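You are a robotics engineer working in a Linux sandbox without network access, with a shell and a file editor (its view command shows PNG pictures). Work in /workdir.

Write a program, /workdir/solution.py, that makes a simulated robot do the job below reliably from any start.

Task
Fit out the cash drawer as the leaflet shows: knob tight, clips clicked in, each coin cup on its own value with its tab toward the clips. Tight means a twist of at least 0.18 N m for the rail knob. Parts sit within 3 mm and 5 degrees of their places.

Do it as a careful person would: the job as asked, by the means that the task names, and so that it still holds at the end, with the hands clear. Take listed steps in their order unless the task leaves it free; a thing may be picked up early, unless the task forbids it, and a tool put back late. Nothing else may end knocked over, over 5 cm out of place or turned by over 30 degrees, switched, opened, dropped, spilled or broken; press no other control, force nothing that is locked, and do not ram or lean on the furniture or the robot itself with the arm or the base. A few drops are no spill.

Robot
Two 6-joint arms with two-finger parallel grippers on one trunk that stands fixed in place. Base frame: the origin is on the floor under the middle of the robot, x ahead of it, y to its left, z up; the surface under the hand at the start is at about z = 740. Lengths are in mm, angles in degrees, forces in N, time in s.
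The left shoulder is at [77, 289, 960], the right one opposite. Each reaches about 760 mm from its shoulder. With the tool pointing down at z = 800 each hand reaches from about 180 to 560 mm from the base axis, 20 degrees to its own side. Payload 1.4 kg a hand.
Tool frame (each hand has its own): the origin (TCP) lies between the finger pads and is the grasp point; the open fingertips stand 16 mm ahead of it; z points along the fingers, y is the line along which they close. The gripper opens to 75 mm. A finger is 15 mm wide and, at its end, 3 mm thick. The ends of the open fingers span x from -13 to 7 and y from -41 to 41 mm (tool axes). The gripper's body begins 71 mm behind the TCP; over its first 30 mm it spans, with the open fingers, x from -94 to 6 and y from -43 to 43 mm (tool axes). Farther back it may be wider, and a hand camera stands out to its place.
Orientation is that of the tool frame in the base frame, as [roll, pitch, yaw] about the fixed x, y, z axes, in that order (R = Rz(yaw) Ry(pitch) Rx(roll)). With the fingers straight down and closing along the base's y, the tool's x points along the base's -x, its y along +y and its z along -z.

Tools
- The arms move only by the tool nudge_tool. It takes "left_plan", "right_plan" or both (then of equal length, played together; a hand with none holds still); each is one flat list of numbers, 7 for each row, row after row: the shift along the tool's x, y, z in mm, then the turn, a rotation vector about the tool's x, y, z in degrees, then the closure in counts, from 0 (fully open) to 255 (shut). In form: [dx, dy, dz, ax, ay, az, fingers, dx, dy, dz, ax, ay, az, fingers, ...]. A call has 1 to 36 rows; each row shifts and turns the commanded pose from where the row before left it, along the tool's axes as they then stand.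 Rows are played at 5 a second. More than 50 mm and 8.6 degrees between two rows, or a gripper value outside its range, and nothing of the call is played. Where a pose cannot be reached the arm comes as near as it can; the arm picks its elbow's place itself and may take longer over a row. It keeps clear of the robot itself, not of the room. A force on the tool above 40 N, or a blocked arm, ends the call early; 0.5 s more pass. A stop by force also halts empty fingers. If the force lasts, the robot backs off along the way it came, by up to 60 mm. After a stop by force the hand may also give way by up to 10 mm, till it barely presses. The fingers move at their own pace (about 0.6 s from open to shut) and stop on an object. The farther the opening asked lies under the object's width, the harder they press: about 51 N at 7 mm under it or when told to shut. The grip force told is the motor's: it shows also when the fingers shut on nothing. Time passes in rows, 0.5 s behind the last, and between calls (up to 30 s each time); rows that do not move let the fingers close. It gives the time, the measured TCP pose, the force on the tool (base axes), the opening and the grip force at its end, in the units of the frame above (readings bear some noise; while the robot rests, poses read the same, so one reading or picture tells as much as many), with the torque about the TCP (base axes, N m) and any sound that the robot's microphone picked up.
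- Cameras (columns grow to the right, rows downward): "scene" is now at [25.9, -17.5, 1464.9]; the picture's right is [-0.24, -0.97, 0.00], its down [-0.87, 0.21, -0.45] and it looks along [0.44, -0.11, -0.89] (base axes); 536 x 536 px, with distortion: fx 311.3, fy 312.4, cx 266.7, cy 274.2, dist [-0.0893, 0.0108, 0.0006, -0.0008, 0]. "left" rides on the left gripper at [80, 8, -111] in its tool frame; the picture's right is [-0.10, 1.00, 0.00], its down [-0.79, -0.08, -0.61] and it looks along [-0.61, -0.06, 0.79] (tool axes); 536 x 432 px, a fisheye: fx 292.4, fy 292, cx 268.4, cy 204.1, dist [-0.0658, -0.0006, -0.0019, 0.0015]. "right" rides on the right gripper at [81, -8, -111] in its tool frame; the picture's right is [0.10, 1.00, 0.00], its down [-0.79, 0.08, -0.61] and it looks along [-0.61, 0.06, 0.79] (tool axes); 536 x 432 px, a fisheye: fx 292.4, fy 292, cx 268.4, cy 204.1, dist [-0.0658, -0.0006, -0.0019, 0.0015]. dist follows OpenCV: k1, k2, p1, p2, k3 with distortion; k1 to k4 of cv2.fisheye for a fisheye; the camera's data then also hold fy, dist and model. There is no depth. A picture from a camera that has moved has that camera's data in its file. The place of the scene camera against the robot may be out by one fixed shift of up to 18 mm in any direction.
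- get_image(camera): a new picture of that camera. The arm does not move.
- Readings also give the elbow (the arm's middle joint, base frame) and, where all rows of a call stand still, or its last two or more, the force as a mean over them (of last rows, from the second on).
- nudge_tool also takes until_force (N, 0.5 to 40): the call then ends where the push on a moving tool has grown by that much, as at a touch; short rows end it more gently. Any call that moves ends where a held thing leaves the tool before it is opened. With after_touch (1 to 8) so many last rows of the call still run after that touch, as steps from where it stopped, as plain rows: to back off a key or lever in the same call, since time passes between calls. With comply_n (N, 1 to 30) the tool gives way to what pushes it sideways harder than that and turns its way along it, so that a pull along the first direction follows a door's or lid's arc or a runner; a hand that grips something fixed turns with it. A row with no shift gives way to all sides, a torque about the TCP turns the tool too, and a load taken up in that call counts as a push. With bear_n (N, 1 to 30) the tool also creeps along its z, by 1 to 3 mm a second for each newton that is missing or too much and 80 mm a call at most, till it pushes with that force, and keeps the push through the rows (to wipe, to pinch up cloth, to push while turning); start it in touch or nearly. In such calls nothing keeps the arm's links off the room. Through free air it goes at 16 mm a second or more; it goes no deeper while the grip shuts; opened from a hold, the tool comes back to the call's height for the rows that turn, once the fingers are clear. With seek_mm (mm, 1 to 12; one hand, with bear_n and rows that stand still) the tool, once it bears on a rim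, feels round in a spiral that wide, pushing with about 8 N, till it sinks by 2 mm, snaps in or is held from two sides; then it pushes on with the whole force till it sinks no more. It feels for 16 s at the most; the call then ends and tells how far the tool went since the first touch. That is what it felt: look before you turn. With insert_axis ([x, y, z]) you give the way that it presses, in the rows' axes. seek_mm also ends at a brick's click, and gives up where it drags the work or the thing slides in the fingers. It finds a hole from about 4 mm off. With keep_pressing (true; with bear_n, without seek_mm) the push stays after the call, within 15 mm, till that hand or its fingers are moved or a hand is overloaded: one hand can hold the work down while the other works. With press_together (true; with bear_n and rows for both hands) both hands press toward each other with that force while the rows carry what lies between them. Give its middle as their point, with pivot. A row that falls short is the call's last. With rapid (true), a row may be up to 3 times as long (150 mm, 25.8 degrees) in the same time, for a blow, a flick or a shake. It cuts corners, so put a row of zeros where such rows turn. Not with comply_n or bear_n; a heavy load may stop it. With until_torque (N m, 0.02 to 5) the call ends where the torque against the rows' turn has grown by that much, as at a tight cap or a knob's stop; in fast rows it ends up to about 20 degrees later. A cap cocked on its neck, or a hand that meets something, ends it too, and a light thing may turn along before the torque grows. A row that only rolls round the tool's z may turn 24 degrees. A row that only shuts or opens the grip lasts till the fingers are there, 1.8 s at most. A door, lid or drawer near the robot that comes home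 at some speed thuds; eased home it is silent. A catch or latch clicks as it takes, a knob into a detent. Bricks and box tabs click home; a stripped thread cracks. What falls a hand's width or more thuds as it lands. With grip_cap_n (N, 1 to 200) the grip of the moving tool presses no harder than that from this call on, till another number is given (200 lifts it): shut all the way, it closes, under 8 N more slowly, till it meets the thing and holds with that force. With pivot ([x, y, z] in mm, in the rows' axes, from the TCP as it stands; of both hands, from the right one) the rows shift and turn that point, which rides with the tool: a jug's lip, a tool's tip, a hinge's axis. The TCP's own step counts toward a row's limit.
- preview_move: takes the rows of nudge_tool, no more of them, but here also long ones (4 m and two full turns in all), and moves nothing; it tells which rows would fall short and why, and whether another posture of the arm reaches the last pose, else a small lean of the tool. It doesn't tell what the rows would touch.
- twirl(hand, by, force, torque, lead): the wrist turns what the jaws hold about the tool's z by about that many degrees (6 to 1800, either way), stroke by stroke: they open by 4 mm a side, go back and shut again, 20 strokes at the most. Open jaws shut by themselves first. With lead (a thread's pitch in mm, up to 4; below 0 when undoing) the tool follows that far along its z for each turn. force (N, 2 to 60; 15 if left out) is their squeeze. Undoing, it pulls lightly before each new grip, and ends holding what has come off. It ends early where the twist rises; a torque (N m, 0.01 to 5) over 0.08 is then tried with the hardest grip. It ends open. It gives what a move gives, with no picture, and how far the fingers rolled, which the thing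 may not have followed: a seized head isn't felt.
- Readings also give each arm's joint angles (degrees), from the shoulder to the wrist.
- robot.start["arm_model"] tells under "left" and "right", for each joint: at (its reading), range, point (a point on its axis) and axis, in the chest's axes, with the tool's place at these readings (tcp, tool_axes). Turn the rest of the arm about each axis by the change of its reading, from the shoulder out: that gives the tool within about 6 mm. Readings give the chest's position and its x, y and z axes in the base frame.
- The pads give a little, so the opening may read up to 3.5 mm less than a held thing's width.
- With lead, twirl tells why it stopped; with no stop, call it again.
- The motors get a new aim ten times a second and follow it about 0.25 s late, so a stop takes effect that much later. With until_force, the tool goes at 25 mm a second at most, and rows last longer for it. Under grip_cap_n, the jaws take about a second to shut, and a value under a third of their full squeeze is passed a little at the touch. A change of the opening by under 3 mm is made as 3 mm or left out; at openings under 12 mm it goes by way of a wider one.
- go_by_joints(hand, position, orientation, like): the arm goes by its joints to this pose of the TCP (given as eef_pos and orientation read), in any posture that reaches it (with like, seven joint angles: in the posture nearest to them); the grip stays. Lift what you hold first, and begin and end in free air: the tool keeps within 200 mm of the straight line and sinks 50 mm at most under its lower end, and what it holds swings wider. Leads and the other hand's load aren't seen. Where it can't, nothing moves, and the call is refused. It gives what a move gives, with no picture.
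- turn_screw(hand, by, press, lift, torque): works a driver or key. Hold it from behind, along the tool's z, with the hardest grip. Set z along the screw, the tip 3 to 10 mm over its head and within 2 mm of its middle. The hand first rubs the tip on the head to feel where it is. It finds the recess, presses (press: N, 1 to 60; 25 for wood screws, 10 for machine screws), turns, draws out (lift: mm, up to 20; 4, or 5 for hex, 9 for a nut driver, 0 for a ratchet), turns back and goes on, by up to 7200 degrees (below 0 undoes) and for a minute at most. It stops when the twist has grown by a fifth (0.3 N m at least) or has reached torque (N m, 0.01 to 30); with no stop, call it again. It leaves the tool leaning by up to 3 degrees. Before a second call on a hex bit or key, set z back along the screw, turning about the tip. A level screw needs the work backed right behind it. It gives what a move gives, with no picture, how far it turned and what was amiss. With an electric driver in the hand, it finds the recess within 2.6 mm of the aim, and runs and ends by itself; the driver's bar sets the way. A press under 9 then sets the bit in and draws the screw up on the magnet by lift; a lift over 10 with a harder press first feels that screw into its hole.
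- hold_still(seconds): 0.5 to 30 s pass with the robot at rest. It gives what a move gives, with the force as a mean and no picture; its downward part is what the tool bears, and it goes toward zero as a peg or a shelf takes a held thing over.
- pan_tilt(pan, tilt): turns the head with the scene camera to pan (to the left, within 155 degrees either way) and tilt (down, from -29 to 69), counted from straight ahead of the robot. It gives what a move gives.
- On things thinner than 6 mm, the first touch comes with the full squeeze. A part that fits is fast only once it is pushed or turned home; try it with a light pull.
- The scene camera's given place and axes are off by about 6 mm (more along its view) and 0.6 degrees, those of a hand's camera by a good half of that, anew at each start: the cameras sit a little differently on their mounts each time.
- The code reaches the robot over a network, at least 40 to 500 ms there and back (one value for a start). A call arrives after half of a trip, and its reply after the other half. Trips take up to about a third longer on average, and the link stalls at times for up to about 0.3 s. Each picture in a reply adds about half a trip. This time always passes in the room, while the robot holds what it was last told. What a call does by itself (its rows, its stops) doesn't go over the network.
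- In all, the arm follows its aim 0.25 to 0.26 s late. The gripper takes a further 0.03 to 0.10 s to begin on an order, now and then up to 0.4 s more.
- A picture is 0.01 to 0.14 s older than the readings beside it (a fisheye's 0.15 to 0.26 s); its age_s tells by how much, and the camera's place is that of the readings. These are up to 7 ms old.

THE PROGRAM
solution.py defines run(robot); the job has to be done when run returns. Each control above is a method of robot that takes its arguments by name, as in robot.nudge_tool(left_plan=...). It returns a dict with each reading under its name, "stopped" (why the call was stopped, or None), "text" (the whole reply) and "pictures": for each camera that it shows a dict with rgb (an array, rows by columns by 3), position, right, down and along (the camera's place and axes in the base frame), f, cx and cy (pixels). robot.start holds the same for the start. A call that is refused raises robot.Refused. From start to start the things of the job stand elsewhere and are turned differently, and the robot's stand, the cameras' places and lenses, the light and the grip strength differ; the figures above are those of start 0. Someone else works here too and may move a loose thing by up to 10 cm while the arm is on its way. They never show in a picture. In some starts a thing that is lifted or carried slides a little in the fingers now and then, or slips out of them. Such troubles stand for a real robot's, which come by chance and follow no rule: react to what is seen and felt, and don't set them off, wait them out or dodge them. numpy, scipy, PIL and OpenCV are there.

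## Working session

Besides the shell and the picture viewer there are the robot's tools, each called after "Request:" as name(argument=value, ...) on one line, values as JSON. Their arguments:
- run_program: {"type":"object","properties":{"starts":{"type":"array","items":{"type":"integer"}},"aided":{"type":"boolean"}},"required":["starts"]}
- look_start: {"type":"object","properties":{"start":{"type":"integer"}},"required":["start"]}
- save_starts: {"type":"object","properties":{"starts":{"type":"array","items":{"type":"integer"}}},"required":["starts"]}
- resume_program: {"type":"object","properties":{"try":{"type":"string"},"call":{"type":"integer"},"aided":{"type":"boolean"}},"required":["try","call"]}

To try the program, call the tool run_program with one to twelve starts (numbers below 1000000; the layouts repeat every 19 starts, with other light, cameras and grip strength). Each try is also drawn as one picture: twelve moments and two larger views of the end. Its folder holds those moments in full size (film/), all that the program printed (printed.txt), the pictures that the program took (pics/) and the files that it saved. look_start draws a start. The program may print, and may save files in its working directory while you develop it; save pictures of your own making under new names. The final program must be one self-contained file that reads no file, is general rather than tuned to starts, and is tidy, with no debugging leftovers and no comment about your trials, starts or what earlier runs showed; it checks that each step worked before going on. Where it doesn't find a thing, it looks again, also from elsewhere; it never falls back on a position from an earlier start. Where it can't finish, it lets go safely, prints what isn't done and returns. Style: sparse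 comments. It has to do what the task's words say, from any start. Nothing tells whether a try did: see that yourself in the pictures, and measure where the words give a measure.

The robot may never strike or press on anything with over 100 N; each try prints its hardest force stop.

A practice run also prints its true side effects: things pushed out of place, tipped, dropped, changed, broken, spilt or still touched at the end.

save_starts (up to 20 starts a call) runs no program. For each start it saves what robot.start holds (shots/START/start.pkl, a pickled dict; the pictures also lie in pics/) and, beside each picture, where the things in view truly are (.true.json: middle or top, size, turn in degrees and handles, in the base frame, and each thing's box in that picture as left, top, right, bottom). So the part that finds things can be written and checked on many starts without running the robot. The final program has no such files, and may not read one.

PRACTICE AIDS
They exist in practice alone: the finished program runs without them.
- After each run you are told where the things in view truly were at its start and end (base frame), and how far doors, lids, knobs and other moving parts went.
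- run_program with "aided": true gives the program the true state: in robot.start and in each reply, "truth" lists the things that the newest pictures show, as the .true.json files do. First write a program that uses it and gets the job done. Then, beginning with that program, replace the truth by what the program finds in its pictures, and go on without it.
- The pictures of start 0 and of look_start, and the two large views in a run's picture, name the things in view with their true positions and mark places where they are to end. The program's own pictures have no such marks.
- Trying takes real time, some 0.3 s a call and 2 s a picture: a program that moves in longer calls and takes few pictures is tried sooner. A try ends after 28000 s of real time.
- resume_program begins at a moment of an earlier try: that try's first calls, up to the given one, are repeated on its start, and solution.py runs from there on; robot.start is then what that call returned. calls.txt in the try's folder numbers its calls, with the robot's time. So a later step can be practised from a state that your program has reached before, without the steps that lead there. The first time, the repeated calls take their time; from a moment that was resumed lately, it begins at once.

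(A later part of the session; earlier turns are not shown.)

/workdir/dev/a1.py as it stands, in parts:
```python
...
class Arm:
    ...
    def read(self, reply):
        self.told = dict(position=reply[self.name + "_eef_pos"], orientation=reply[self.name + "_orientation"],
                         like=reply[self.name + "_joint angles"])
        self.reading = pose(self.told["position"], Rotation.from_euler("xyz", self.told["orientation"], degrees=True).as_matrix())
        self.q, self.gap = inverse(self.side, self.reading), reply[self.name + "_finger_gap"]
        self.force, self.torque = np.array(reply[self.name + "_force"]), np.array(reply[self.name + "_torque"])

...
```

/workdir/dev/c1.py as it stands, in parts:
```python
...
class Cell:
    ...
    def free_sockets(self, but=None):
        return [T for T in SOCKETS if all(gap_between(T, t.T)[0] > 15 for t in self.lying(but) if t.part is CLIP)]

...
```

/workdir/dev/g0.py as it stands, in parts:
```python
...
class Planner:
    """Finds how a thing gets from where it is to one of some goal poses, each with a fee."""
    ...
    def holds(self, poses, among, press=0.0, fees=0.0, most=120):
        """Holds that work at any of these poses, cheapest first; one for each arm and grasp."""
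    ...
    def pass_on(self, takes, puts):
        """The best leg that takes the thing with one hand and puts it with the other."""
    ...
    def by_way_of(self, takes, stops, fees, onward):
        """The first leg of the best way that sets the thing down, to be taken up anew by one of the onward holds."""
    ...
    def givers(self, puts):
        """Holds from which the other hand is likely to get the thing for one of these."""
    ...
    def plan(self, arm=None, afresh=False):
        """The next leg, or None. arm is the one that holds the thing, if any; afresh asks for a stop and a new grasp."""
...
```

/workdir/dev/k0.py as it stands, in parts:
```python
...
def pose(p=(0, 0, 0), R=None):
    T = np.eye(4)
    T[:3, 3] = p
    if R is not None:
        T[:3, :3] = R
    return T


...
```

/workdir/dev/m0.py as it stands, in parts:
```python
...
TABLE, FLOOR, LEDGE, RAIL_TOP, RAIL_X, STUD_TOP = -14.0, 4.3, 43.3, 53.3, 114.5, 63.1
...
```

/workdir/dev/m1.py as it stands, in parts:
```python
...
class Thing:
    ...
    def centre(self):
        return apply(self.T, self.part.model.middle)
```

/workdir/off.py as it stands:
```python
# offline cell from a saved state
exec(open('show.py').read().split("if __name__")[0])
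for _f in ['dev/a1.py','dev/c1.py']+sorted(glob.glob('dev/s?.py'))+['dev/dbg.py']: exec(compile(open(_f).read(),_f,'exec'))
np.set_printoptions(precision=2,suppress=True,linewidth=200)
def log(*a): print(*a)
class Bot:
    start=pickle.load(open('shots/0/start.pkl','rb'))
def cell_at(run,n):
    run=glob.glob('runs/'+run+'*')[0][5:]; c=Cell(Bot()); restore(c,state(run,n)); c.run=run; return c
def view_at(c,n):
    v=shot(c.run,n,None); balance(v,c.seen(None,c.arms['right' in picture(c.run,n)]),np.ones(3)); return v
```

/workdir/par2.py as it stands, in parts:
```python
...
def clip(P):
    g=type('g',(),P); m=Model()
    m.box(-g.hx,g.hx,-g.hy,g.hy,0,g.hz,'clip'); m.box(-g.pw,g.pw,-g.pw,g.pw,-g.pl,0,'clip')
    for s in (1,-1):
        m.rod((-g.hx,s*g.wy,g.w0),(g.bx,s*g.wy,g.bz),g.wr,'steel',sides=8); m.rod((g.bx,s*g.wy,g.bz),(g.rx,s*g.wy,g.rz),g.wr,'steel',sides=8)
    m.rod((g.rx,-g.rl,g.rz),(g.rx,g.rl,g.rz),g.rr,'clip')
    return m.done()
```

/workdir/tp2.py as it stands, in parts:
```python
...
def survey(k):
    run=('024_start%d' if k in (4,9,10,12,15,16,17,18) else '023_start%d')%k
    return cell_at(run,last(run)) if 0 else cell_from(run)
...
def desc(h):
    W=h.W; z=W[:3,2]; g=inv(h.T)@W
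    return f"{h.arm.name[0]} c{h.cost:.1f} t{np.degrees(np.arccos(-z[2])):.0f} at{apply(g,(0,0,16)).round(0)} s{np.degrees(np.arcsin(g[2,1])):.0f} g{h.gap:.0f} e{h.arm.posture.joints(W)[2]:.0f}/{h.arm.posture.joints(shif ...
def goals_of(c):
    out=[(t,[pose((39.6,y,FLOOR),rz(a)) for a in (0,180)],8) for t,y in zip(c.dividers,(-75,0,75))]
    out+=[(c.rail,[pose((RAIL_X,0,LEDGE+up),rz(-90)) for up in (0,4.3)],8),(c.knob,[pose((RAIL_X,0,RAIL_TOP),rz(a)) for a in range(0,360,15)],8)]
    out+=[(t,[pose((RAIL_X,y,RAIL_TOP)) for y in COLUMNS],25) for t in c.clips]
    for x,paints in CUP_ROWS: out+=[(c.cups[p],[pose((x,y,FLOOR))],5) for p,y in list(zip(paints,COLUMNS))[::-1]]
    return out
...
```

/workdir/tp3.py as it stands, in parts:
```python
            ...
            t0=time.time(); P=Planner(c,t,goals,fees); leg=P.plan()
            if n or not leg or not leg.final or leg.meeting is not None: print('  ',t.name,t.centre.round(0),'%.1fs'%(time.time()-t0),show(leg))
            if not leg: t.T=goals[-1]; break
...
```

```bash
cd /workdir && cat dev/g0.py; cat tp2.py
```

```text
def pinches(kind):
    """Where two fingers can take a part: point, closing axis, width, depths of the tips past the point, cost."""
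    if kind == "divider":
        yield from (((x, 0, 19.5), Y, 3.9, (3, -7), abs(x) / 40) for x in (0, 25, -25, 50, -50))
        yield from (((x, 0, 19.5), Z, 39, (0.9,), 1.0) for x in (0, 48, -48))
    elif kind == "rail":
        yield from (((x, 0, 5), Y, 27.8, (3.5, 1.7, 0), abs(x) / 25) for x in range(-90, 91, 15))
        for a in (6, -6, 9, -9, 12, -12):
            yield from (((x, 0, 5), rx(a) @ Y, 28.2 + abs(a) / 12, (3, 1), 0.3 + abs(a) / 10 + abs(x) / 20) for x in range(-45, 46, 15))
    elif kind == "knob":
        yield from (((0, 0, 19.5), rz(a) @ X, 26, (6, 3), 0.0) for a in range(0, 180, 15))
        yield from (((0, 0, 4.5), rz(a) @ X, 15.6, (3.5,), 0.7) for a in range(0, 180, 30))
        yield (0, 0, 12.9), Z, 25.8, (4,), 1.0
    elif kind == "clip":
        yield (0, 0, 9), Y, 16.9, (6, 3.5, 1), 0.0
        yield from (((-78.3, 0, -40), ry(a) @ X, 9.9, (6, 2, -1), 1.0) for a in range(0, 180, 15))
        yield (-78.3, 0, -40), Y, 20.8, (3, 0.5), 1.6
        yield (0, 0, 4.7), Z, 25.4, (4, 0.5), 1.2
        yield from (((-26.1 - 52.2 * t, 0, 10.3 - 50.3 * t), unit((-50.3, 0, 52.2)), 1.9, (7.4,), 2.4) for t in (0.3, 0.55, 0.75))
    else:
        yield from (((21.4, y, 43), X, 3.5, (8, 4), abs(y) / 30) for y in (0, 7, -7))
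        yield (21.4, 0, 42), Y, 31.6, (7, 3), 0.5
        yield from (((x, y, 22), Y, 2.5, (6, 1), 0.5) for x in (0, 7, -7) for y in (33.7, -33.7))
        yield from (((-21.6, y, 22), X, 2.5, (6, 1), 0.5) for y in (0, 16, -16))
        yield from (((0, y, 17), X, 45.6, (5,), 0.6) for y in (0, 24, -24))
        yield from (((x, y, 14.75), Z, 29.5, (5,), 1.0) for x, y in ((-19, 0), (0, 31), (0, -31)))


@functools.cache
def grasps_of(kind):
    """Poses of the hand in a part's frame, with their widths and costs: each pinch from every side and both ways round."""
    rows = []
    for point, axis, width, depths, cost in pinches(kind):
        first = unit(np.cross(axis, Y if abs(axis[1]) < 0.9 else X))
        for angle in np.arange(0, 360, 7.5):
            z = rot(axis * angle) @ first
            for y in (axis, -axis):
                R = np.c_[np.cross(y, z), y, z]
                rows += [(pose(point + z * (depth - 16), R), width, cost + 0.3 * k) for k, depth in enumerate(depths)]
    return [np.array(column) for column in zip(*rows)]


def rough_grasps(thing):
    """Grasps that only bring a lump of a small part between the pads, however the hand stands to its faces."""
    lumps = [(KNOB.hulls[0], 40, 0)] * (thing.part is KNOB)
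    if thing.part is CLIP:
        lumps = [(np.vstack(CLIP.hulls[::2]), 40, 0), (CLIP.hulls[1], 40, 0)]
        lumps += [(np.array([(-26.1 - 52.2 * u, y, 10.3 - 50.3 * u) for u in (t - 0.1, t + 0.1) for y in (6, -6)]), 8, 1.9)
                  for t in (0.15, 0.35, 0.6)]
    turns = np.array([hand_down(yaw, tilt) @ rz(spin) for tilt in range(4, 53, 6) for yaw in range(0, 360, 15 if tilt > 12 else 45)
                      for spin in range(0, 360, 10)])
    turns = turns[np.abs(turns[:, 2, 1]) < 0.55]
    slant, turns = np.abs(turns[:, 2, 1]), thing.T[:3, :3].T @ turns
    columns = [[np.zeros((0, 4, 4))], [[]], [[]]]
    for lump, widest, wire in lumps:
        local = lump @ turns
        middle, width = (local.min(1) + local.max(1)) / 2, np.ptp(local[..., 1], axis=1)
        for depth in (4, 0):
            for off in (0,) if wire else (0, 3, -3):
                G = np.tile(HERE, (len(turns), 1, 1))
                G[:, :3, :3], G[:, :3, 3] = turns, (turns @ (middle + (off, 0, depth - 16))[..., None])[..., 0]
                for column, value in zip(columns, (G, width + wire, 3 + 2 * slant + abs(off) / 6 - depth / 8 + wire / 3)):
                    column.append(value[width < widest])
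    return [np.concatenate(column) for column in columns]


class Hold:
    """One grasp G at one pose T of the part, with the opening and the way by which the fingers come and go."""

    def __init__(self, arm, index, G, width, T, cost, gap=None, way=Z, rough=False):
        self.arm, self.index, self.G, self.width, self.T, self.W = arm, index, G, width, T, T @ G
        self.cost, self.gap, self.way, self.rough = cost, gap or min(75.0, width + 16), way, rough


def strain(arm, W, press=0.0, steepest=62.0, rise=30.0):
    """Cost of hand poses for an arm that also has to rise from them and press below them; inf if it can't."""
    cost = np.full(W.shape[:-2], np.inf)
    tilt = np.degrees(np.arccos(np.clip(-W[..., 2, 2], -1, 1)))
    fit = tilt < steepest
    joints = [arm.posture.joints(shifted(W[fit], Z * up)) for up in dict.fromkeys((0, -press, rise))]
    least, elbow = slack(np.array(joints)).min(0), np.array(joints)[..., 2].min(0)
    cost[fit] = np.where(least > 2.5, (tilt[fit] / steepest) ** 2 * 1.5 + 1.5 * np.maximum(0, 1 - least / 12)
                         + np.maximum(0, 42 - elbow) ** 2 / 25 + np.abs(joints[0][:, 5]) / 300, np.inf)
    return cost


def room(model, T, W, width, others):
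    """Cost, opening and way for fingers that are to reach W beside these bodies, or None."""
    own = [(model, T)]
    if clearance(hand_at(W, width + 1.6), own, 1) < 0.1 or clearance(hand_at(W, width), others, 1) < 0.6:
        return None
    plumb = Z - W[:3, 1] * W[2, 1]
    ways = [unit(plumb), -W[:3, 2]] if plumb @ -W[:3, 2] > 0.3 else [-W[:3, 2]]
    found = []
    for spare in (16, 9):
        gap = min(75.0, max(width + spare, 13.0))
        free = clearance(hand_at(W, gap), others, 5)
        for way in ways if free > 0.6 else ():
            least = 5.0
            for back in (0, 7, 16, 28, 45):
                hand = hand_at(shifted(W, way * back), gap)
                least = clearance(hand, own + others if back else own, least)
                if least < 1.2:
                    break
            else:
                found.append((0.12 * (5 - free) + 0.3 * (5 - least) + 0.02 * (16 - spare), gap, way))
                break
        if found and found[0][0] < 0.3:
            break
    return min(found, key=lambda f: f[0], default=None)


def apart(part, take, put):
    """How near the fingers of two hands come while one takes the part from the other; below 0 they collide."""
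    least = 30.0
    for first, second in ((0, 0), (0, 15), (15, 0), (0, 40), (40, 0)):
        one = hand_at(take.G @ pose((0, 0, -first)), take.width + 12 * (second == 0))
        two = hand_at(put.G @ pose((0, 0, -second)), put.width + 16 * (first == 0))
        least = clearance(one, two, least)
        if least < 5 or clearance(one[2:], two[2:], 20) < 20 or clearance(one[:2] + two[:2], [(part.model, HERE)], 1) < -1:
            return -1.0
    return least


PLACES = np.array([(x, s * y, 0.0) for x in range(-135, 136, 18) for y in range(190, 407, 18) for s in (1, -1)])
MEETINGS = np.array([pose((x, y, z), rz(yaw) @ rx(roll) @ ry(dip)) for dip in range(30, 151, 15) for yaw in range(-40, 41, 20)
                     for roll in range(-40, 41, 20) for x in (320, 390) for y in (0, 70, -70) for z in (900, 960)])


class Leg:
    """A thing's way from one hold to the next: to its goal or only to a stop, by one hand or passed on at a meeting."""

    def __init__(self, take, put, final, meeting=None):
        self.take, self.put, self.final, self.meeting = take, put, final, meeting


class Planner:
    """Finds how a thing gets from where it is to one of some goal poses, each with a fee."""

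    def __init__(self, cell, thing, goals, fees=0.0, shunned=()):
        self.cell, self.arms, self.thing, self.part = cell, cell.arms, thing, thing.part
        self.goals, self.fees, self.shunned, self.others, self.rooms = goals, np.array(fees), shunned, cell.standing(thing), {}
        self.rise, self.press = {"divider": (50, 8), "knob": (20, 8), "clip": (20, 22)}.get(self.part.kind, (30, 6))
        self.relief = Relief([body for body in self.others if body[0].radius < 200 or body[0] in (BOARD, DRAWER)])
        self.G, self.width, self.base = grasps_of(self.part.kind)
        self.exact = np.arange(len(self.G))
        self.firm = np.flatnonzero(self.base < (0.95 if self.part in (CLIP, KNOB) else 99))
        self.rough = self.add(*rough_grasps(thing))
        here = thing.T @ self.G
        for W in shunned:
            near = np.linalg.norm(here[:, :3, 3] - W[:3, 3], axis=1) < 12
            self.base = self.base + 1.5 * (near & (np.einsum("nij,ij->n", here[:, :3, :3], W[:3, :3]) > 2.7))

    def add(self, G, width, base):
        self.G, self.width, self.base = (np.concatenate(pair) for pair in zip((self.G, self.width, self.base), (G, width, base)))
        return np.arange(len(self.G) - len(G), len(self.G))

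    def strains(self, poses, among, press=0.0):
        """By arm, grasp and pose; inf also where the fingers plainly stick in the ground."""
        W = np.array(poses)[None] @ self.G[among][:, None]
        rise = self.rise if poses is self.goals or self.thing.at_home else 6
        costs = np.array([strain(arm, W, press, rise=rise) for arm in self.arms])
        g, k = np.nonzero(np.isfinite(costs).any(0))
        tips = np.array([(x, s, z) for z, x0, x1, _ in FINGER[:3] for x in (x0, x1) for s in (1, -1)])
        tips = tips * np.stack([1 + 0 * g, self.width[among][g] / 2 + 7, 1 + 0 * g], -1)[:, None]
        P = np.einsum("nij,nkj->nki", W[g, k, :3, :3], tips) + W[g, k, None, :3, 3]
        stuck = (self.relief.at(P, True) > P[..., 2]).any(1)
        costs[:, g[stuck], k[stuck]] = np.inf
        return costs

    def hold(self, a, index, T, cost):
        G, width, key = self.G[index], self.width[index], (index, T.tobytes())
        if key not in self.rooms:
            self.rooms[key] = room(self.part.model, T, T @ G, width, self.others)
        if self.rooms[key]:
            extra, gap, way = self.rooms[key]
            free = min(self.arms[a].deck_room(shifted(T @ G, way * back), gap) for back in (0, 30))
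            if free > 8:
                return Hold(self.arms[a], index, G, width, T, cost + extra + (28 - free) ** 2 / 60, gap, way, index >= len(self.exact))

    def holds(self, poses, among, press=0.0, fees=0.0, most=120):
        """Holds that work at any of these poses, cheapest first; one for each arm and grasp."""
        if not len(poses):
            return []
        costs = self.strains(poses, among, press) + self.base[among, None] + fees
        found, known = {}, len(self.rooms)
        for flat in np.argsort(costs, axis=None):
            a, g, k = np.unravel_index(flat, costs.shape)
            if np.isinf(costs[a, g, k]) or len(found) >= most or len(self.rooms) - known > 4000:
                break
            if (a, g) not in found and (hold := self.hold(a, among[g], poses[k], costs[a, g, k])):
                found[a, g] = hold
        return sorted(found.values(), key=lambda h: h.cost)

    def carry(self):
        """The best leg by which one hand takes the thing straight to a goal."""
        first = self.strains([self.thing.T], self.firm) + self.base[self.firm, None]
        usable = np.isfinite(first).any((0, 2))
        among, first = self.firm[usable], first[:, usable]
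        last = self.strains(self.goals, among, self.press) + self.fees
        total, best, known = first + last, (np.inf, None), len(self.rooms)
        for flat in np.argsort(total, axis=None)[:20000]:
            a, g, k = np.unravel_index(flat, total.shape)
            if total[a, g, k] >= best[0] - 0.1 or len(self.rooms) - known > (250 if best[1] else 1500):
                break
            take = self.hold(a, among[g], self.thing.T, first[a, g, 0])
            put = take and self.hold(a, among[g], self.goals[k], last[a, g, k])
            if put and take.cost + put.cost < best[0]:
                best = take.cost + put.cost, Leg(take, put, True)
        return best[1]

    def meeting(self, take, put):
        """Cost and pose of the thing at which one hand can pass it to the other."""
        left, right = (take.G, put.G)[::take.arm.side]
        across = unit(right[:3, 2] - left[:3, 2])
        ahead = left[:3, 2] + right[:3, 2]
        ahead = unit(ahead if np.linalg.norm(ahead) > 0.05 else left[:3, 0])
        frame = pose((left[:3, 3] + right[:3, 3]) / 2, np.c_[ahead, across, np.cross(ahead, across)])
        poses = self.cell.trunk[1] @ MEETINGS @ inv(frame)
        wrists = [(poses @ G @ np.r_[-TCP_FROM_WRIST, 1])[:, 1] for G in (left, right)]
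        costs = np.where(wrists[0] - wrists[1] > 150, np.abs(MEETINGS[:, 1, 3]) / 300, np.inf)
        for T in self.shunned:
            costs += 3 * (np.linalg.norm(poses[:, :3] - T[:3], axis=1) @ (60, 60, 60, 1) < 150)
        for hold in (take, put):
            for back in (0, 50):
                fit = np.isfinite(costs)
                costs[fit] += strain(hold.arm, poses[fit] @ hold.G @ pose((0, 0, -back)), 0, 100, 0) / 2
        for k in np.argsort(costs)[:6]:
            hands = [body for hold in (take, put) for body in hand_at(poses[k] @ hold.G @ pose((0, 0, -20)), 40)]
            if np.isfinite(costs[k]) and clearance(hands + [(self.part.model, poses[k])], self.others, 15) >= 15:
                return costs[k], poses[k]
        return np.inf, None

    def pass_on(self, takes, puts):
        """The best leg that takes the thing with one hand and puts it with the other."""
        pairs = []
        for take in takes:
            for put in puts:
                angle = math.degrees(math.acos(np.clip(take.G[:3, 2] @ put.G[:3, 2], -1, 1)))
                span = np.linalg.norm(apply(take.G, 12 * Z) - apply(put.G, 12 * Z))
                if take.arm is not put.arm and angle > 50 and span > 12:
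                    pairs.append((take.cost + put.cost + ((angle - 100) / 60) ** 2 + 20 / span, take, put))
        best, met = (np.inf, None), 0
        for hope, take, put in sorted(pairs, key=lambda p: p[0])[:1200]:
            if hope >= best[0] - 1.5 or met > (20 if best[1] else 100):
                break
            if (tips := apart(self.part, take, put)) > 0:
                met += 1
                cost, M = self.meeting(take, put)
                if (cost := hope + cost + 0.05 * (30 - tips)) < best[0]:
                    best = cost, Leg(take, put, True, M)
        return best[1]

    def stops(self):
        """Poses in which the thing can be set down on a free part of the mat, with a fee for each."""
        poses, fees = HOMES[RAIL] * (self.part is RAIL), [0] * (self.part is RAIL)
        for rest, fee in self.part.stands:
            P = self.part.model.corners @ rest.T
            low, high, hull = P.min(0), P.max(0), cv2.convexHull(P[:, :2].astype(np.float32))
            foot = np.array([(x, y, low[2]) for x in np.arange(low[0] - 10, high[0] + 14, 5) for y in np.arange(low[1] - 10, high[1] + 14, 5)
                             if cv2.pointPolygonTest(hull, (x, y), True) > -11])
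            for yaw in range(0, 360, 20):
                T = pose(R=rz(yaw)) @ pose(-np.r_[(low + high)[:2] / 2, low[2]])
                free = np.flatnonzero((self.relief.at(PLACES[:, None] + apply(T, foot)) == 0).all(1))
                free = free[::1 + len(free) // 16]
                poses += [shifted(T @ pose(R=rest), p) for p in PLACES[free]]
                fees += [fee] * len(free)
        return poses, np.array(fees)

    def by_way_of(self, takes, stops, fees, onward):
        """The first leg of the best way that sets the thing down, to be taken up anew by one of the onward holds."""
        if not (stops and takes and onward):
            return None
        legs, tipped = [], np.array(stops)[:, 2, :3] @ self.thing.T[2, :3] < 0.8
        for holds in (takes, onward):
            arms = [self.arms.index(h.arm) for h in holds]
            costs = self.strains(stops, np.array([h.index for h in holds]), 3)[arms, np.arange(len(holds))]
            costs += 4 * np.outer([h.rough for h in holds], tipped)
            legs.append((holds, arms, costs, costs + np.array([h.cost for h in holds])[:, None]))
        fees = fees + np.zeros(len(stops))
        hope, best, known = legs[0][3].min(0) + legs[1][3].min(0) + fees, (np.inf, None), len(self.rooms)
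        for k in np.argsort(hope):
            if hope[k] >= best[0] - 0.2 or len(self.rooms) - known > (200 if best[1] else 1200):
                break
            pairs = []
            for holds, arms, costs, totals in legs:
                order = [i for i in np.argsort(totals[:, k])[:12] if np.isfinite(totals[i, k])]
                tried = ((holds[i], self.hold(arms[i], holds[i].index, stops[k], costs[i, k])) for i in order)
                pairs.append(next((pair for pair in tried if pair[1]), None))
            if all(pairs) and (cost := sum(h.cost for pair in pairs for h in pair) + fees[k]) < best[0]:
                best = cost, Leg(*pairs[0], False)
        return best[1]

    def givers(self, puts):
        """Holds from which the other hand is likely to get the thing for one of these."""
        found = []
        for arm in self.arms:
            for put in [put for put in puts if put.arm is not arm][:1]:
                G = self.G[self.exact]
                span = np.linalg.norm((G @ (0, 0, 12, 1))[:, :3] - apply(put.G, 12 * Z), axis=1)
                for index in np.flatnonzero((span > 60) & (np.abs(G[:, :3, 2] @ put.G[:3, 1]) > 0.99))[::3]:
                    found.append(Hold(arm, index, G[index], self.width[index], HERE, self.base[index] + put.cost + 2.5))
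        return found

    def plan(self, arm=None, afresh=False):
        """The next leg, or None. arm is the one that holds the thing, if any; afresh asks for a stop and a new grasp."""
        if arm:
            among = self.add([inv(arm.grip)], [arm.width + 2.5], [0.0])
            takes = [Hold(arm, among[0], self.G[-1], self.width[-1], self.thing.T, 0.0)]
            puts = self.holds(self.goals, among, self.press, self.fees) if not afresh else []
            leg = next((Leg(takes[0], put, True) for put in puts if put.arm is arm), None)
        else:
            leg = self.carry()
        if leg:
            return leg
        takes = takes if arm else self.holds([self.thing.T], self.exact)
        firsts = sorted(takes + ([] if arm else self.holds([self.thing.T], self.rough, most=60)), key=lambda h: h.cost)[:60]
        puts = self.holds(self.goals, self.firm, self.press, self.fees, 60)
        if self.part is CLIP and not afresh:
            leg = self.by_way_of([h for h in takes if self.base[h.index] < 0.95], self.cell.free_sockets(), 0.0, puts)
        if self.part.kind != "cup" and not afresh:
            leg = leg or self.pass_on(takes, puts)
        if leg:
            return leg
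        stops, fees = self.stops()
        return (self.by_way_of(firsts, stops, fees, puts + self.givers(puts))
                or not afresh and self.pass_on(takes, self.holds(self.goals, self.firm, self.press, self.fees, 300))
                or self.by_way_of(firsts, stops, fees, self.holds(stops[:40:4], self.exact, most=200)))
import sys
exec(open('off.py').read())
def last(run): return max(int(f.split('/')[-1][:-4]) for f in glob.glob(f'runs/{run}/state/*.pkl'))
def survey(k):
    run=('024_start%d' if k in (4,9,10,12,15,16,17,18) else '023_start%d')%k
    return cell_at(run,last(run)) if 0 else cell_from(run)
def cell_from(run):
    c=Cell(Bot()); restore(c,state(run,last(run))); c.run=run; return c
def desc(h):
    W=h.W; z=W[:3,2]; g=inv(h.T)@W
    return f"{h.arm.name[0]} c{h.cost:.1f} t{np.degrees(np.arccos(-z[2])):.0f} at{apply(g,(0,0,16)).round(0)} s{np.degrees(np.arcsin(g[2,1])):.0f} g{h.gap:.0f} e{h.arm.posture.joints(W)[2]:.0f}/{h.arm.posture.joints(shifted(W,Z*30))[2]:.0f}"
def goals_of(c):
    out=[(t,[pose((39.6,y,FLOOR),rz(a)) for a in (0,180)],8) for t,y in zip(c.dividers,(-75,0,75))]
    out+=[(c.rail,[pose((RAIL_X,0,LEDGE+up),rz(-90)) for up in (0,4.3)],8),(c.knob,[pose((RAIL_X,0,RAIL_TOP),rz(a)) for a in range(0,360,15)],8)]
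    out+=[(t,[pose((RAIL_X,y,RAIL_TOP)) for y in COLUMNS],25) for t in c.clips]
    for x,paints in CUP_ROWS: out+=[(c.cups[p],[pose((x,y,FLOOR))],5) for p,y in list(zip(paints,COLUMNS))[::-1]]
    return out
if __name__=='__main__':
  for k in map(int,sys.argv[1:]):
    c=survey(k); print('== layout',k,inv(c.trunk[1])[:2,3].round(0))
    for t,goals,press in goals_of(c):
        if t.part is CLIP:
            P=Planner(c.arms,t,c.standing(t)); s=''
            for g in goals:
                r=P.carry(t.T,[g],press); s+=' %s'%(r and '%s%.1f'%(r[0].arm.name[0],r[0].cost+r[1].cost))
            print('  clip',t.centre.round(0),s); continue
        t0=time.time(); r=Planner(c.arms,t,c.standing(t)).carry(t.T,goals,press)
        if not r or r[0].cost+r[1].cost>2.5 or time.time()-t0>3: print('  ',t.name,t.centre.round(0),t.T[2,:3].round(1),'%.1fs'%(time.time()-t0),r and (desc(r[0]),desc(r[1])))
        t.T=goals[0]; t.done=True
```

```bash
cd /workdir && cat dev/m0.py dev/m1.py dev/k2.py
```

```text
# The station's frame lies on the mat under the drawer, with x toward the clips and y to the left.
TABLE, FLOOR, LEDGE, RAIL_TOP, RAIL_X, STUD_TOP = -14.0, 4.3, 43.3, 53.3, 114.5, 63.1
MAT = (-162.5, 162.5, -427.5, 427.5)
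COLUMNS = (112.5, 37.5, -37.5, -112.5)
HOLDER_SOCKETS = (212, 256, 300, 344)
CUP_ROWS = ((-52.3, ("white", "grey", "red", "blue")), (-103.4, ("orange", "green", "yellow", "purple")))


def circle(x, y, z, r):
    return [(x + r * math.cos(a), y + r * math.sin(a), z) for a in np.arange(12) * math.pi / 6]


def square(x, y, z, r):
    return [(x - r, y - r, z), (x + r, y - r, z), (x + r, y + r, z), (x - r, y + r, z)]


def make_board():
    m = Model().box(-230, 480, -720, 720, -40, TABLE, "table", False)
    m.box(*MAT, -1, 0, "mat").box(*MAT, TABLE, -1, "wood", False)
    for s in (1, -1):
        m.box(-10.7, 10.7, s * 154.6, s * 162.6, 0, 7.3, "wood")
        for x, out in ((-136.3, -1), (132.7, 1)):
            m.box(x, x + 8 * out, s * 132.8, s * 162.6, 0, 7.3, "wood")
            m.box(x, x - 21.8 * out, s * 154.6, s * 162.6, 0, 7.3, "wood")
        m.box(s * 70, s * 80, 382, 418, 0, 8, "wood")
        for y in (215, 255, 295):
            for x in (-129.7, -39.5):
                m.box(x - 5.7, x + 5.7, y + s * 2.5, y + s * 8.8, 0, 10.5, "wood")
    m.box(-144.3, -136.3, -10.7, 10.7, 0, 7.3, "wood").box(123.5, 147.5, 196, 360, 0, 47, "wood")
    for y in HOLDER_SOCKETS:
        m.outline(square(135.5, y, 47, 5.9), Z, "hole")
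    return m.done()


def make_drawer():
    m = Model().box(-128, 131.9, -153.8, 153.8, 0, FLOOR, "drawer").box(-135.5, -128, -153.4, 153.4, 0, 45.1, "front")
    m.box(-27.7, -25.1, -150.1, 150.1, FLOOR, 37.3, "drawer").box(104.2, 131.9, -150.1, 150.1, FLOOR, LEDGE, "drawer")
    m.box(-78.9, -76.9, -150.1, 150.1, FLOOR, 11.1, "drawer")
    for s in (1, -1):
        m.box(-128, 131.9, s * 150.1, s * 153.8, FLOOR, LEDGE, "drawer")
        for y0, y1 in ((2.7, 72.3), (77.7, 150.1)):
            m.box(-25.1, -19, s * y0, s * y1, FLOOR, 37.3, "drawer").box(98.2, 104.2, s * y0, s * y1, FLOOR, LEDGE, "drawer")
        m.rod((RAIL_X, s * 141, LEDGE), (RAIL_X, s * 141, 51.8), 2.3, "steel")
    for y in (-75, 0, 75):
        m.box(-128, -27.7, y - 1, y + 1, FLOOR, 11.1, "drawer")
    m.rod((RAIL_X, 0, LEDGE), (RAIL_X, 0, STUD_TOP), 3, "steel")
    for row, x in zip(LABELS, (0.3, -52.2, -103.3)):
        for text, y in zip(row, COLUMNS):
            write(m, text, x, y, FLOOR, {3: 15.4, 4: 13.1}.get(len(text), 18.45), "print")
    return m.done()


def make_rail():
    m = Model().box(-149.6, 149.6, -13.9, 13.9, 0, 10, "steel")
    for x in COLUMNS:
        m.outline(square(x, 0, 10, 5.2), Z, "hole").outline(square(x, 0, 0, 5.2)[::-1], -Z, "hole")
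    for x in (-140.9, 0, 140.9):
        m.outline(circle(x, 0, 10, 3.4), Z, "hole").outline(circle(x, 0, 0, 3.4)[::-1], -Z, "hole")
    return m.done()


def make_knob():
    m = Model().rod((0, 0, 0), (0, 0, 12.3), 7.8, "knob", 16).rod((0, 0, 12.3), (0, 0, 25.8), 13, "knob", 20)
    return m.outline(circle(0, 0, 25.8, 3), Z, "hole").outline(circle(0, 0, 0, 3)[::-1], -Z, "hole").done()


def make_clip():
    m = Model().box(-10.6, 10.6, -8.45, 8.45, 0.6, 17.4, "clip").box(-4.85, 4.85, -4.85, 4.85, -8, 0.6, "clip")
    for y in (6, -6):
        m.rod((-10.6, y, 10.3), (-26.1, y, 10.3), 0.95, "steel", 8).rod((-26.1, y, 10.3), (-78.3, y, -40), 0.95, "steel", 8)
    return m.rod((-78.3, -10.4, -40), (-78.3, 10.4, -40), 4.95, "clip").done()


def make_cup(paint):
    def ring(inset, r, z):
        return [(sx * (23.05 - inset - r) + r * math.cos(a), sy * (35.2 - inset - r) + r * math.sin(a), z)
                for k, (sx, sy) in enumerate(((1, 1), (-1, 1), (-1, -1), (1, -1)))
                for a in np.radians(90 * k + np.array([0, 45, 90]))]

    m = Model().loft(ring(3.5, 1.4, 0), ring(3.3, 1.4, 4), paint)
    lower, upper = (ring(1, 3, 0), ring(3.5, 1.4, 0)), (ring(0, 3, 29.5), ring(2.5, 1.4, 29.5))
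    for k in range(12):
        m.loft(*([outer[k - 1], outer[k], inner[k], inner[k - 1]] for outer, inner in (lower, upper)), paint)
    return m.box(19.6, 23.15, -15.8, 15.8, 29.5, 51.5, paint).done()


def make_leaflet():
    foot = np.array([(0, -210, 0), (0, 210, 0), (3, 210, 0), (3, -210, 0)], float)
    return Model().loft(foot, foot + (142, 0, 266), "paper").done(10)


FINGER = ((16, -6.5, 5.05, 3.9), (-14, -28.5, 7.55, 7.4), (-52.5, -47.5, 10.75, 19.9), (-62, -58, 11.55, 22))


@functools.cache
def make_hand(gap):
    m = Model()
    for s in (1, -1):
        cuts = [[(x, s * (gap / 2 + y), z) for x, y in ((x0, 0.9), (x1, 0.9), (x1, t), (x0, t))] for z, x0, x1, t in FINGER]
        for lower, upper in zip(cuts, cuts[1:]):
            m.loft(lower, upper, "hand")
    m.box(-94, 14, -gap / 2 - 26, gap / 2 + 26, -80, -57, "hand", False).box(-94, 8, -54, 54, -105, -70, "hand", False)
    return m.box(-80, -8, -36, 36, -230, -100, "hand", False).done()


def make_finger(side):
    m = Model()
    cuts = [[(x, side * y, z) for x, y in ((x0, 0), (x1, 0), (x1, t), (x0, t))] for z, x0, x1, t in FINGER]
    for lower, upper in zip(cuts, cuts[1:]):
        m.loft(lower, upper, "hand")
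    return m.done()


def make_palm():
    """Body, camera and wrist, with some room to spare."""
    m = Model().box(-96, 11, -46, 46, -102, -66, "hand").box(-10, 85, -17, 17, -134, -116, "hand")
    m.rod((88, -21, -121), (88, 21, -121), 18, "hand", 8).rod((-44, 0, -100), (-44, 0, -150), 36, "hand", 8)
    return m.rod((-44, 0, -150), (-44, 0, -215), 60, "hand", 8).done(8)


FINGERS, PALM = (make_finger(1), make_finger(-1)), make_palm()


def hand_at(W, gap):
    return [(FINGERS[0], shifted(W, W[:3, 1] * gap / 2)), (FINGERS[1], shifted(W, -W[:3, 1] * gap / 2)), (PALM, W)]


BOARD, DRAWER, LEAFLET = make_board(), make_drawer(), make_leaflet()
DECK = Model().box(-140, 158, -405, 405, 792, 855, "hand").done(12)
TRUNK = Model().rod((0, 0, 600), (0, 0, 1500), 75, "hand", 8).box(-148, 166, -413, 413, 784, 863, "hand").done(12)
HERE = np.eye(4)


class Part:
    """A kind of loose part: its model, the solids that show its colour, the ways it can lie and a fee for laying it so."""

    def __init__(self, kind, model, paint, rests, fees, turns, hulls=None, mass=None):
        self.kind, self.model, self.paint, self.rests, self.turns = kind, model, paint, rests, turns
        self.stands = [(rest, fee) for rest, fee in zip(rests, fees) if fee is not None]
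        hulls = hulls or [corners for _, corners, its in model.solids if its == PAINT[paint]]
        self.hulls = sorted(hulls, key=lambda corners: -np.ptp(corners, axis=0).prod())
        self.anchor = (self.hulls[0].min(0) + self.hulls[0].max(0)) / 2
        self.mass = self.anchor if mass is None else np.array(mass, float)


def cup_part(paint):
    model = make_cup(paint)
    body = np.vstack([corners for _, corners, _ in model.solids[1:-1]])
    rests = [np.eye(3), ry(90), ry(-90), rx(90), rx(-90), ry(-153)]
    return Part("cup", model, paint, rests, (0, 3, 3), 360, [np.unique(body, axis=0), model.solids[-1][1]])


DIVIDER = Part("divider", Model().box(-64, 64, -1.95, 1.95, 0, 39, "divider").done(), "divider", [np.eye(3), rx(90)], (None, 0), 180)
RAIL = Part("rail", make_rail(), "steel", [np.eye(3), rx(90)], (0,), 180)
KNOB = Part("knob", make_knob(), "knob", [np.eye(3), rx(180), rx(90), rx(70)], (0, 3, 2), 360, mass=(0, 0, 16))
CLIP = Part("clip", make_clip(), "clip", [rx(90.7), rx(-90.7), ry(24.3), rx(180)], (0, 0, 0), 360, mass=(-25, 0, -5))
CUPS = {paint: cup_part(paint) for _, paints in CUP_ROWS for paint in paints}
HOMES = {DIVIDER: [pose((-85, y, 0)) for y in (215, 255, 295)], RAIL: [pose((0, 400, 8))],
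         CLIP: [pose((135.4, y, 47.7), ry(-2.1)) for y in HOLDER_SOCKETS]}
SOCKETS = [pose((RAIL_X, y, RAIL_TOP + 1.5)) for y in COLUMNS]


class Thing:
    """One loose part: where it is believed to be, whether a hand's camera has seen it there, whether it is fitted."""

    def __init__(self, part, name):
        self.part, self.name, self.T, self.last = part, name, None, HERE
        self.sure = self.done = self.fast = False

    def note(self, T):
        """Takes a newly found pose, or None. The rail looks alike both ways round, so it keeps the way it last had."""
        self.last = self.last if self.T is None else self.T
        self.T = aligned(RAIL, T, self.last) if self.part is RAIL and T is not None else T

    @property
    def body(self):
        return self.part.model, self.T

    @property
    def at_home(self):
        return any(max(difference(self.part, self.T, home)) < 5 for home in HOMES.get(self.part, ()))

    @property
    def centre(self):
        return apply(self.T, self.part.model.middle)


class Posture:
    """Kalman filter for where a hand truly is in the station's frame, given its joint readings.

    State: joint offsets (6), sag of the pitch joints (3), shift and turn of the arm's foot (6),
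    of the tool (6), and a rest that holds only near the present pose (6)."""

    SPREAD = np.repeat((0.9, 3.0, 0.3, 11.0, 0.8, 1.2, 0.3, 0.7, 0.15), 3)

    def __init__(self, side, station):
        self.side, self.frame, self.foot = side, inv(station), np.array([60.0, 300.0 * side, 960.0])
        self.state, self.cov, self.last = np.zeros(27), np.diag(self.SPREAD ** 2), None
        self.state[6:9], self.state[13] = (0.3, 0.5, 1.0), -1.0
        self.settle()

    def settle(self):
        self.base, self.tool = self.frame @ twist(self.state[9:15], self.foot), twist(self.state[15:21], np.zeros(3))
        self.from_base, self.from_tool = inv(self.base), inv(self.tool)
        self.rest_turn = rot(self.state[24:27])

    def bend(self, q, T):
        a, b, c = np.radians((q[..., 0], q[..., 1], q[..., 1] + q[..., 2] - 90))
        weight = T[..., :2, 3] - 110 * T[..., :2, 2] - self.foot[:2]
        lever = weight[..., 0] * np.cos(a) + weight[..., 1] * np.sin(a) - 20
        forearm = lever - UPPER * np.sin(b)
        hand = forearm - FORE * np.cos(c) - FORE_RISE * np.sin(c)
        bend = self.state[:6] + 0 * q
        bend[..., 1:4] += self.state[6:9] * np.stack([lever, forearm, hand], -1) / 300
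        return bend

    def true(self, q):
        T = self.base @ forward(self.side, q + self.bend(q, forward(self.side, q))) @ self.tool
        return pose(T[:3, 3] + self.state[21:24], self.rest_turn @ T[:3, :3])

    def joints(self, W):
        """Joint readings at which the hand is truly at W, one pose or an array of them."""
        W = shifted(W, -self.state[21:24])
        W[..., :3, :3] = self.rest_turn.T @ W[..., :3, :3]
        T = self.from_base @ W @ self.from_tool
        q = inverse(self.side, T)
        return q - self.bend(q, T)

    def foresee(self, q):
        """The hand's pose at q, its change with the state, and the root of its covariance."""
        if self.last is not None:
            keep = math.exp(-np.abs(q - self.last).sum() / 60)
            self.state[21:] *= keep
            self.cov[21:] *= keep
            self.cov[:, 21:] *= keep
            self.cov[21:, 21:] += np.diag(self.SPREAD[21:] ** 2 * (1.05 - keep ** 2))
        self.last, state, H = q, self.state, []
        for step in np.vstack([np.eye(27) * 0.01, np.zeros(27)]):
            self.state = state + step
            self.settle()
            H.append(self.true(q))
        W = H.pop()
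        self.H = np.array([np.r_[T[:3, 3] - W[:3, 3], rotvec(T[:3, :3] @ W[:3, :3].T)] for T in H]).T / 0.01
        self.root = np.linalg.cholesky(self.H @ self.cov @ self.H.T)
        return W

    def learn(self, z, information):
        """z: the hand's error in units of the root; information: its inverse covariance, the prior's included."""
        gain = self.cov @ self.H.T @ np.linalg.inv(self.root).T
        self.state = self.state + gain @ z
        self.cov = self.cov - gain @ (np.eye(6) - np.linalg.inv(information)) @ gain.T
        self.settle()

    def doubt(self, shift, turn):
        """Allows for a station that may have slid."""
        self.cov[9:15, 9:15] += np.diag((shift, shift, 0.2, 0.02, 0.02, turn)) ** 2
```

```bash
cd /workdir && cat > tp4.py <<'E'
__name__='x'
exec(open('tp2.py').read())
c=survey(10); jobs=goals_of(c)
for t,goals,press in jobs[:5]:
    t.T=goals[0]; t.done=True
for t in c.clips: print(t.centre.round(0), t.T[:3,:3].round(2).tolist(), t.at_home)
cl=sorted(c.clips,key=lambda clip:(1 if clip.at_home else 0 if clip.centre[0] > 150 else 2, clip.centre[1]))
for t,y in zip(cl[:2],(-112.5,-37.5)):
    t.T=pose((RAIL_X,y,RAIL_TOP)); t.done=True
t=cl[2]; print(t.centre)
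s=[T[1,3] for T in c.free_sockets(t)]; print(s)
goals=[pose((RAIL_X,y,RAIL_TOP)) for y in s]
P=Planner(c,t,goals,np.subtract(s,s[-1])/50)
takes=P.holds([t.T],P.exact); print(len(takes)); [print('  ',desc(h)) for h in takes[:8]]
puts=P.holds(goals,P.firm,P.press,P.fees,60); print(len(puts)); [print('  ',desc(h),h.T[1,3]) for h in puts[:12]]
r=P.holds([t.T],P.rough,most=60); print(len(r)); [print('  ',desc(h)) for h in r[:8]]
print(P.plan())
E
python tp4.py; grep -E "PLAN clip|TROUBLE" runs/02[5-9]_start10/log.txt | cut -c1-220
```

```text
[ 99. 344.  33.] [[1.0, 0.0, -0.04], [-0.0, 1.0, -0.0], [0.04, 0.0, 1.0]] True
[ 54. 235.  10.] [[-0.27, 0.02, -0.96], [0.96, -0.01, -0.27], [-0.01, -1.0, -0.01]] False
[139. 179.   5.] [[0.83, -0.14, 0.54], [-0.43, 0.45, 0.78], [-0.35, -0.88, 0.31]] False
[-60. 186.  10.] [[-0.84, 0.03, -0.54], [0.54, -0.0, -0.84], [-0.02, -1.0, -0.01]] False
[-59.72 186.     9.9 ]
[np.float64(112.5), np.float64(37.5)]
120
   l c1.0 t1 at[-78.   6. -40.] s-60 g26 e106/104
   l c1.1 t6 at[-78.   6. -40.] s-60 g26 e96/94
   l c1.1 t1 at[-78.   6. -40.] s-45 g26 e107/105
   l c1.1 t9 at[-79.   6. -40.] s-60 g26 e115/113
   l c1.1 t6 at[-78.   6. -39.] s-45 g26 e97/95
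   l c1.2 t9 at[-79.   6. -41.] s-45 g26 e115/113
   l c1.2 t1 at[-78.   6. -40.] s-15 g26 e110/108
   l c1.2 t6 at[-78.   6. -39.] s-30 g26 e100/98
33
   l c0.8 t15 at[2. 0. 3.] s0 g26 e61/56 37.5
   l c0.8 t15 at[1. 0. 6.] s0 g26 e61/56 37.5
   l c1.0 t22 at[2. 0. 3.] s0 g26 e76/72 37.5
   l c1.0 t22 at[1. 0. 6.] s0 g26 e76/72 37.5
   l c1.1 t15 at[0. 0. 8.] s0 g26 e61/56 37.5
   l c1.2 t30 at[3. 0. 4.] s0 g26 e88/84 37.5
   l c1.2 t22 at[0. 0. 8.] s0 g26 e76/72 37.5
   l c1.2 t30 at[2. 0. 6.] s0 g26 e88/85 37.5
   l c1.3 t30 at[1. 0. 8.] s0 g26 e88/85 37.5
   l c1.4 t38 at[4. 0. 4.] s0 g26 e98/95 37.5
   l c1.4 t38 at[2. 0. 6.] s0 g26 e98/95 37.5
   l c1.5 t38 at[1. 0. 8.] s0 g26 e98/96 37.5
60
   l c2.5 t4 at[-78.   4. -40.] s-57 g26 e99/97
   l c2.5 t4 at[-78.   4. -40.] s-57 g26 e109/107
   l c2.6 t10 at[-78.   4. -40.] s-57 g26 e90/89
   l c2.6 t10 at[-79.   4. -40.] s-57 g26 e117/114
   l c2.6 t4 at[-78.   4. -40.] s-47 g26 e110/107
   l c2.6 t4 at[-78.   4. -40.] s-47 g26 e99/97
   l c2.6 t16 at[-79.   4. -41.] s-57 g26 e124/122
   l c2.7 t4 at[-78.   4. -40.] s-52 g27 e101/99
<left c1.02 tilt1 tip[-78.3   6.  -40. ] y[ 0.5   0.   -0.87] gap26> -> <right c1.90 tilt53 tip[4.76 0.   5.35] y[0. 1. 0.] gap26> PASS goal[114.5  37.5  53.3] r[0. 0. 0.]
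runs/026_start10/log.txt:277 #143 TROUBLE rail it does not go in
runs/027_start10/log.txt:142 #63 TROUBLE divider it does not go in
runs/027_start10/log.txt:172 #85 TROUBLE divider it does not go in
runs/027_start10/log.txt:203 #109 TROUBLE divider it does not go in
runs/027_start10/log.txt:272 #156 TROUBLE divider it does not go in
runs/027_start10/log.txt:406 #243 TROUBLE rail it does not go in
runs/027_start10/log.txt:552 #333 TROUBLE white cup it is not in sight
runs/027_start10/log.txt:571 #339 TROUBLE white cup it is not in sight
runs/027_start10/log.txt:589 #345 TROUBLE white cup it is not in sight
runs/027_start10/log.txt:607 #351 TROUBLE white cup it is not in sight
runs/027_start10/log.txt:625 #357 TROUBLE white cup it is not in sight
runs/027_start10/log.txt:636 #361 TROUBLE white cup it is not in sight
runs/027_start10/log.txt:657 #367 TROUBLE white cup it is not in sight
runs/027_start10/log.txt:675 #373 TROUBLE white cup it is not in sight
```

```bash
cd /workdir && cat > tp4.py <<'E'
__name__='x'
exec(open('tp2.py').read())
c=survey(10); jobs=goals_of(c)
for t,goals,press in jobs[:5]:
    t.T=goals[0]; t.done=True
cl=sorted(c.clips,key=lambda clip:(1 if clip.at_home else 0 if clip.centre[0] > 150 else 2, clip.centre[1]))
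for t,y in zip(cl[:3],(112.5,-112.5,-37.5)):
    t.T=pose((RAIL_X,y,RAIL_TOP)); t.done=True
t=cl[3]; print(t.centre)
s=[T[1,3] for T in c.free_sockets(t)]; print(s)
goals=[pose((RAIL_X,y,RAIL_TOP)) for y in s]
P=Planner(c,t,goals,np.subtract(s,s[-1])/50)
takes=P.holds([t.T],P.exact); print(len(takes)); [print('  ',desc(h)) for h in takes[:3]]
puts=P.holds(goals,P.firm,P.press,P.fees,60); print(len(puts)); [print('  ',desc(h),h.T[1,3]) for h in puts[::3]]
stops,fees=P.stops(); print(len(stops), len(P.givers(puts)))
print(P.by_way_of(takes[:60],stops,fees,puts), len(P.rooms))
print(P.by_way_of(takes[:60],stops,fees,P.givers(puts)), len(P.rooms))
print(P.pass_on(takes,puts), len(P.rooms))
P=Planner(c,t,goals,np.subtract(s,s[-1])/50)
print(P.plan(), len(P.rooms))
E
python tp4.py
```

```text
[ 54.14 234.73   9.6 ]
[np.float64(37.5)]
120
   l c1.2 t9 at[-79.   6. -41.] s-15 g26 e83/81
   l c1.3 t16 at[-79.   6. -41.] s-30 g26 e95/93
   l c1.3 t9 at[-78.   2. -40.] s-15 g26 e83/80
33
   l c0.8 t15 at[2. 0. 3.] s0 g26 e61/56 37.5
   l c1.0 t22 at[1. 0. 6.] s0 g26 e76/72 37.5
   l c1.2 t22 at[0. 0. 8.] s0 g26 e76/72 37.5
   l c1.4 t38 at[4. 0. 4.] s0 g26 e98/95 37.5
   l c1.6 t45 at[4. 0. 5.] s0 g26 e107/105 37.5
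   l c1.9 t53 at[5. 0. 5.] s0 g26 e115/113 37.5
   r c2.0 t53 at[3. 0. 7.] s0 g26 e56/53 37.5
   l c2.2 t60 at[5. 0. 6.] s0 g26 e122/120 37.5
   r c2.3 t60 at[3. 0. 7.] s0 g26 e67/66 37.5
   l c3.2 t8 at[1. 0. 3.] s0 g26 e41/32 37.5
   r c4.2 t45 at[1. 0. 8.] s0 g26 e39/33 37.5
759 304
None 536
<left c1.20 tilt9 tip[-78.5    5.95 -40.76] y[ 0.97 -0.   -0.26] gap26> -> <left c0.18 tilt8 tip[-78.5    5.95 -40.76] y[ 0.97  0.   -0.26] gap26> STOP[-21.18 394.59   9.97] r[-52.76 -91.38  90.27] 585
<left c1.20 tilt9 tip[-78.5    5.95 -40.76] y[ 0.97 -0.   -0.26] gap26> -> <right c1.90 tilt53 tip[4.76 0.   5.35] y[0. 1. 0.] gap26> PASS goal[114.5  37.5  53.3] r[0. 0. 0.] 585
<left c1.20 tilt9 tip[-78.5    5.95 -40.76] y[ 0.97 -0.   -0.26] gap26> -> <right c1.90 tilt53 tip[4.76 0.   5.35] y[0. 1. 0.] gap26> PASS goal[114.5  37.5  53.3] r[0. 0. 0.] 756
```

```bash
cd /workdir && sed -i 's/^        t.done=True$/        t.done=True\n        if t.part is RAIL: t.T=goals[0]/' tp3.py && sed -i 's/if n or not leg or not leg.final or leg.meeting is not None: print/if n or not leg or not leg.final or leg.meeting is not None or os.environ.get("ALL"): print/' tp3.py && ALL=1 python tp3.py 10 | cut -c1-170 | head -12
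```

```text
== layout 10 [428.  72.]
   divider [-85. 215.  20.] 0.1s l c0.4 t15 at[ 1. -0. 17.] s0 g20 e141/139 -> l c0.2 t15 at[ 1.  0. 17.] s0 g20 e66/63 y-75
   divider [-85. 255.  20.] 0.1s l c0.0 t0 at[ 0.  0. 16.] s0 g20 e125/123 -> l c0.1 t0 at[ 0.  0. 16.] s0 g20 e60/57 y0
   divider [-85. 296.  20.] 0.1s l c0.0 t0 at[ 0.  0. 16.] s-0 g20 e124/122 -> l c0.1 t0 at[ 0.  0. 16.] s0 g20 e76/73 y75
   rail [ -0. 400.  13.] 0.3s l c0.3 t23 at[1. 0. 2.] s0 g44 e119/117 -> l c0.5 t22 at[ 1. -0.  2.] s0 g44 e56/51 y0
   knob [-90. 345.  13.] 0.2s l c0.1 t15 at[ 1.  1. 14.] s-0 g42 e138/135 -> l c0.1 t15 at[ 1.  1. 14.] s0 g42 e51/45 y0
   clip [ 99. 344.  33.] 0.2s l c0.4 t10 at[ 0. -0.  6.] s0 g33 e55/50 -> l c0.1 t8 at[0. 0. 6.] s0 g33 e58/53 y112
   clip [139. 179.   5.] 2.8s l c4.0 t44 at[-79.  -0. -40.] s75 g19 e128/126 -> r c0.8 t22 at[2. 0. 3.] s0 g33 e50/44 PASS y-112
   clip [-60. 186.  10.] 2.8s l c1.0 t1 at[-78.   6. -40.] s-60 g26 e106/104 -> r c1.4 t38 at[4. 0. 4.] s0 g26 e58/54 PASS y-38
   clip [ 54. 235.  10.] 2.7s l c1.2 t9 at[-79.   6. -41.] s-15 g26 e83/81 -> r c1.9 t53 at[5. 0. 5.] s0 g26 e55/52 PASS y38
   blue cup [-119. -235.   26.] 0.3s r c0.2 t0 at[21. -0. 35.] s0 g20 e119/116 -> r c0.5 t0 at[21. -0. 35.] s0 g20 e77/73 y-112
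   red cup [  48. -335.   25.] 0.2s r c0.5 t8 at[21.  1. 39.] s0 g20 e92/89 -> r c0.2 t7 at[21.  1. 39.] s0 g20 e63/58 y-38
```

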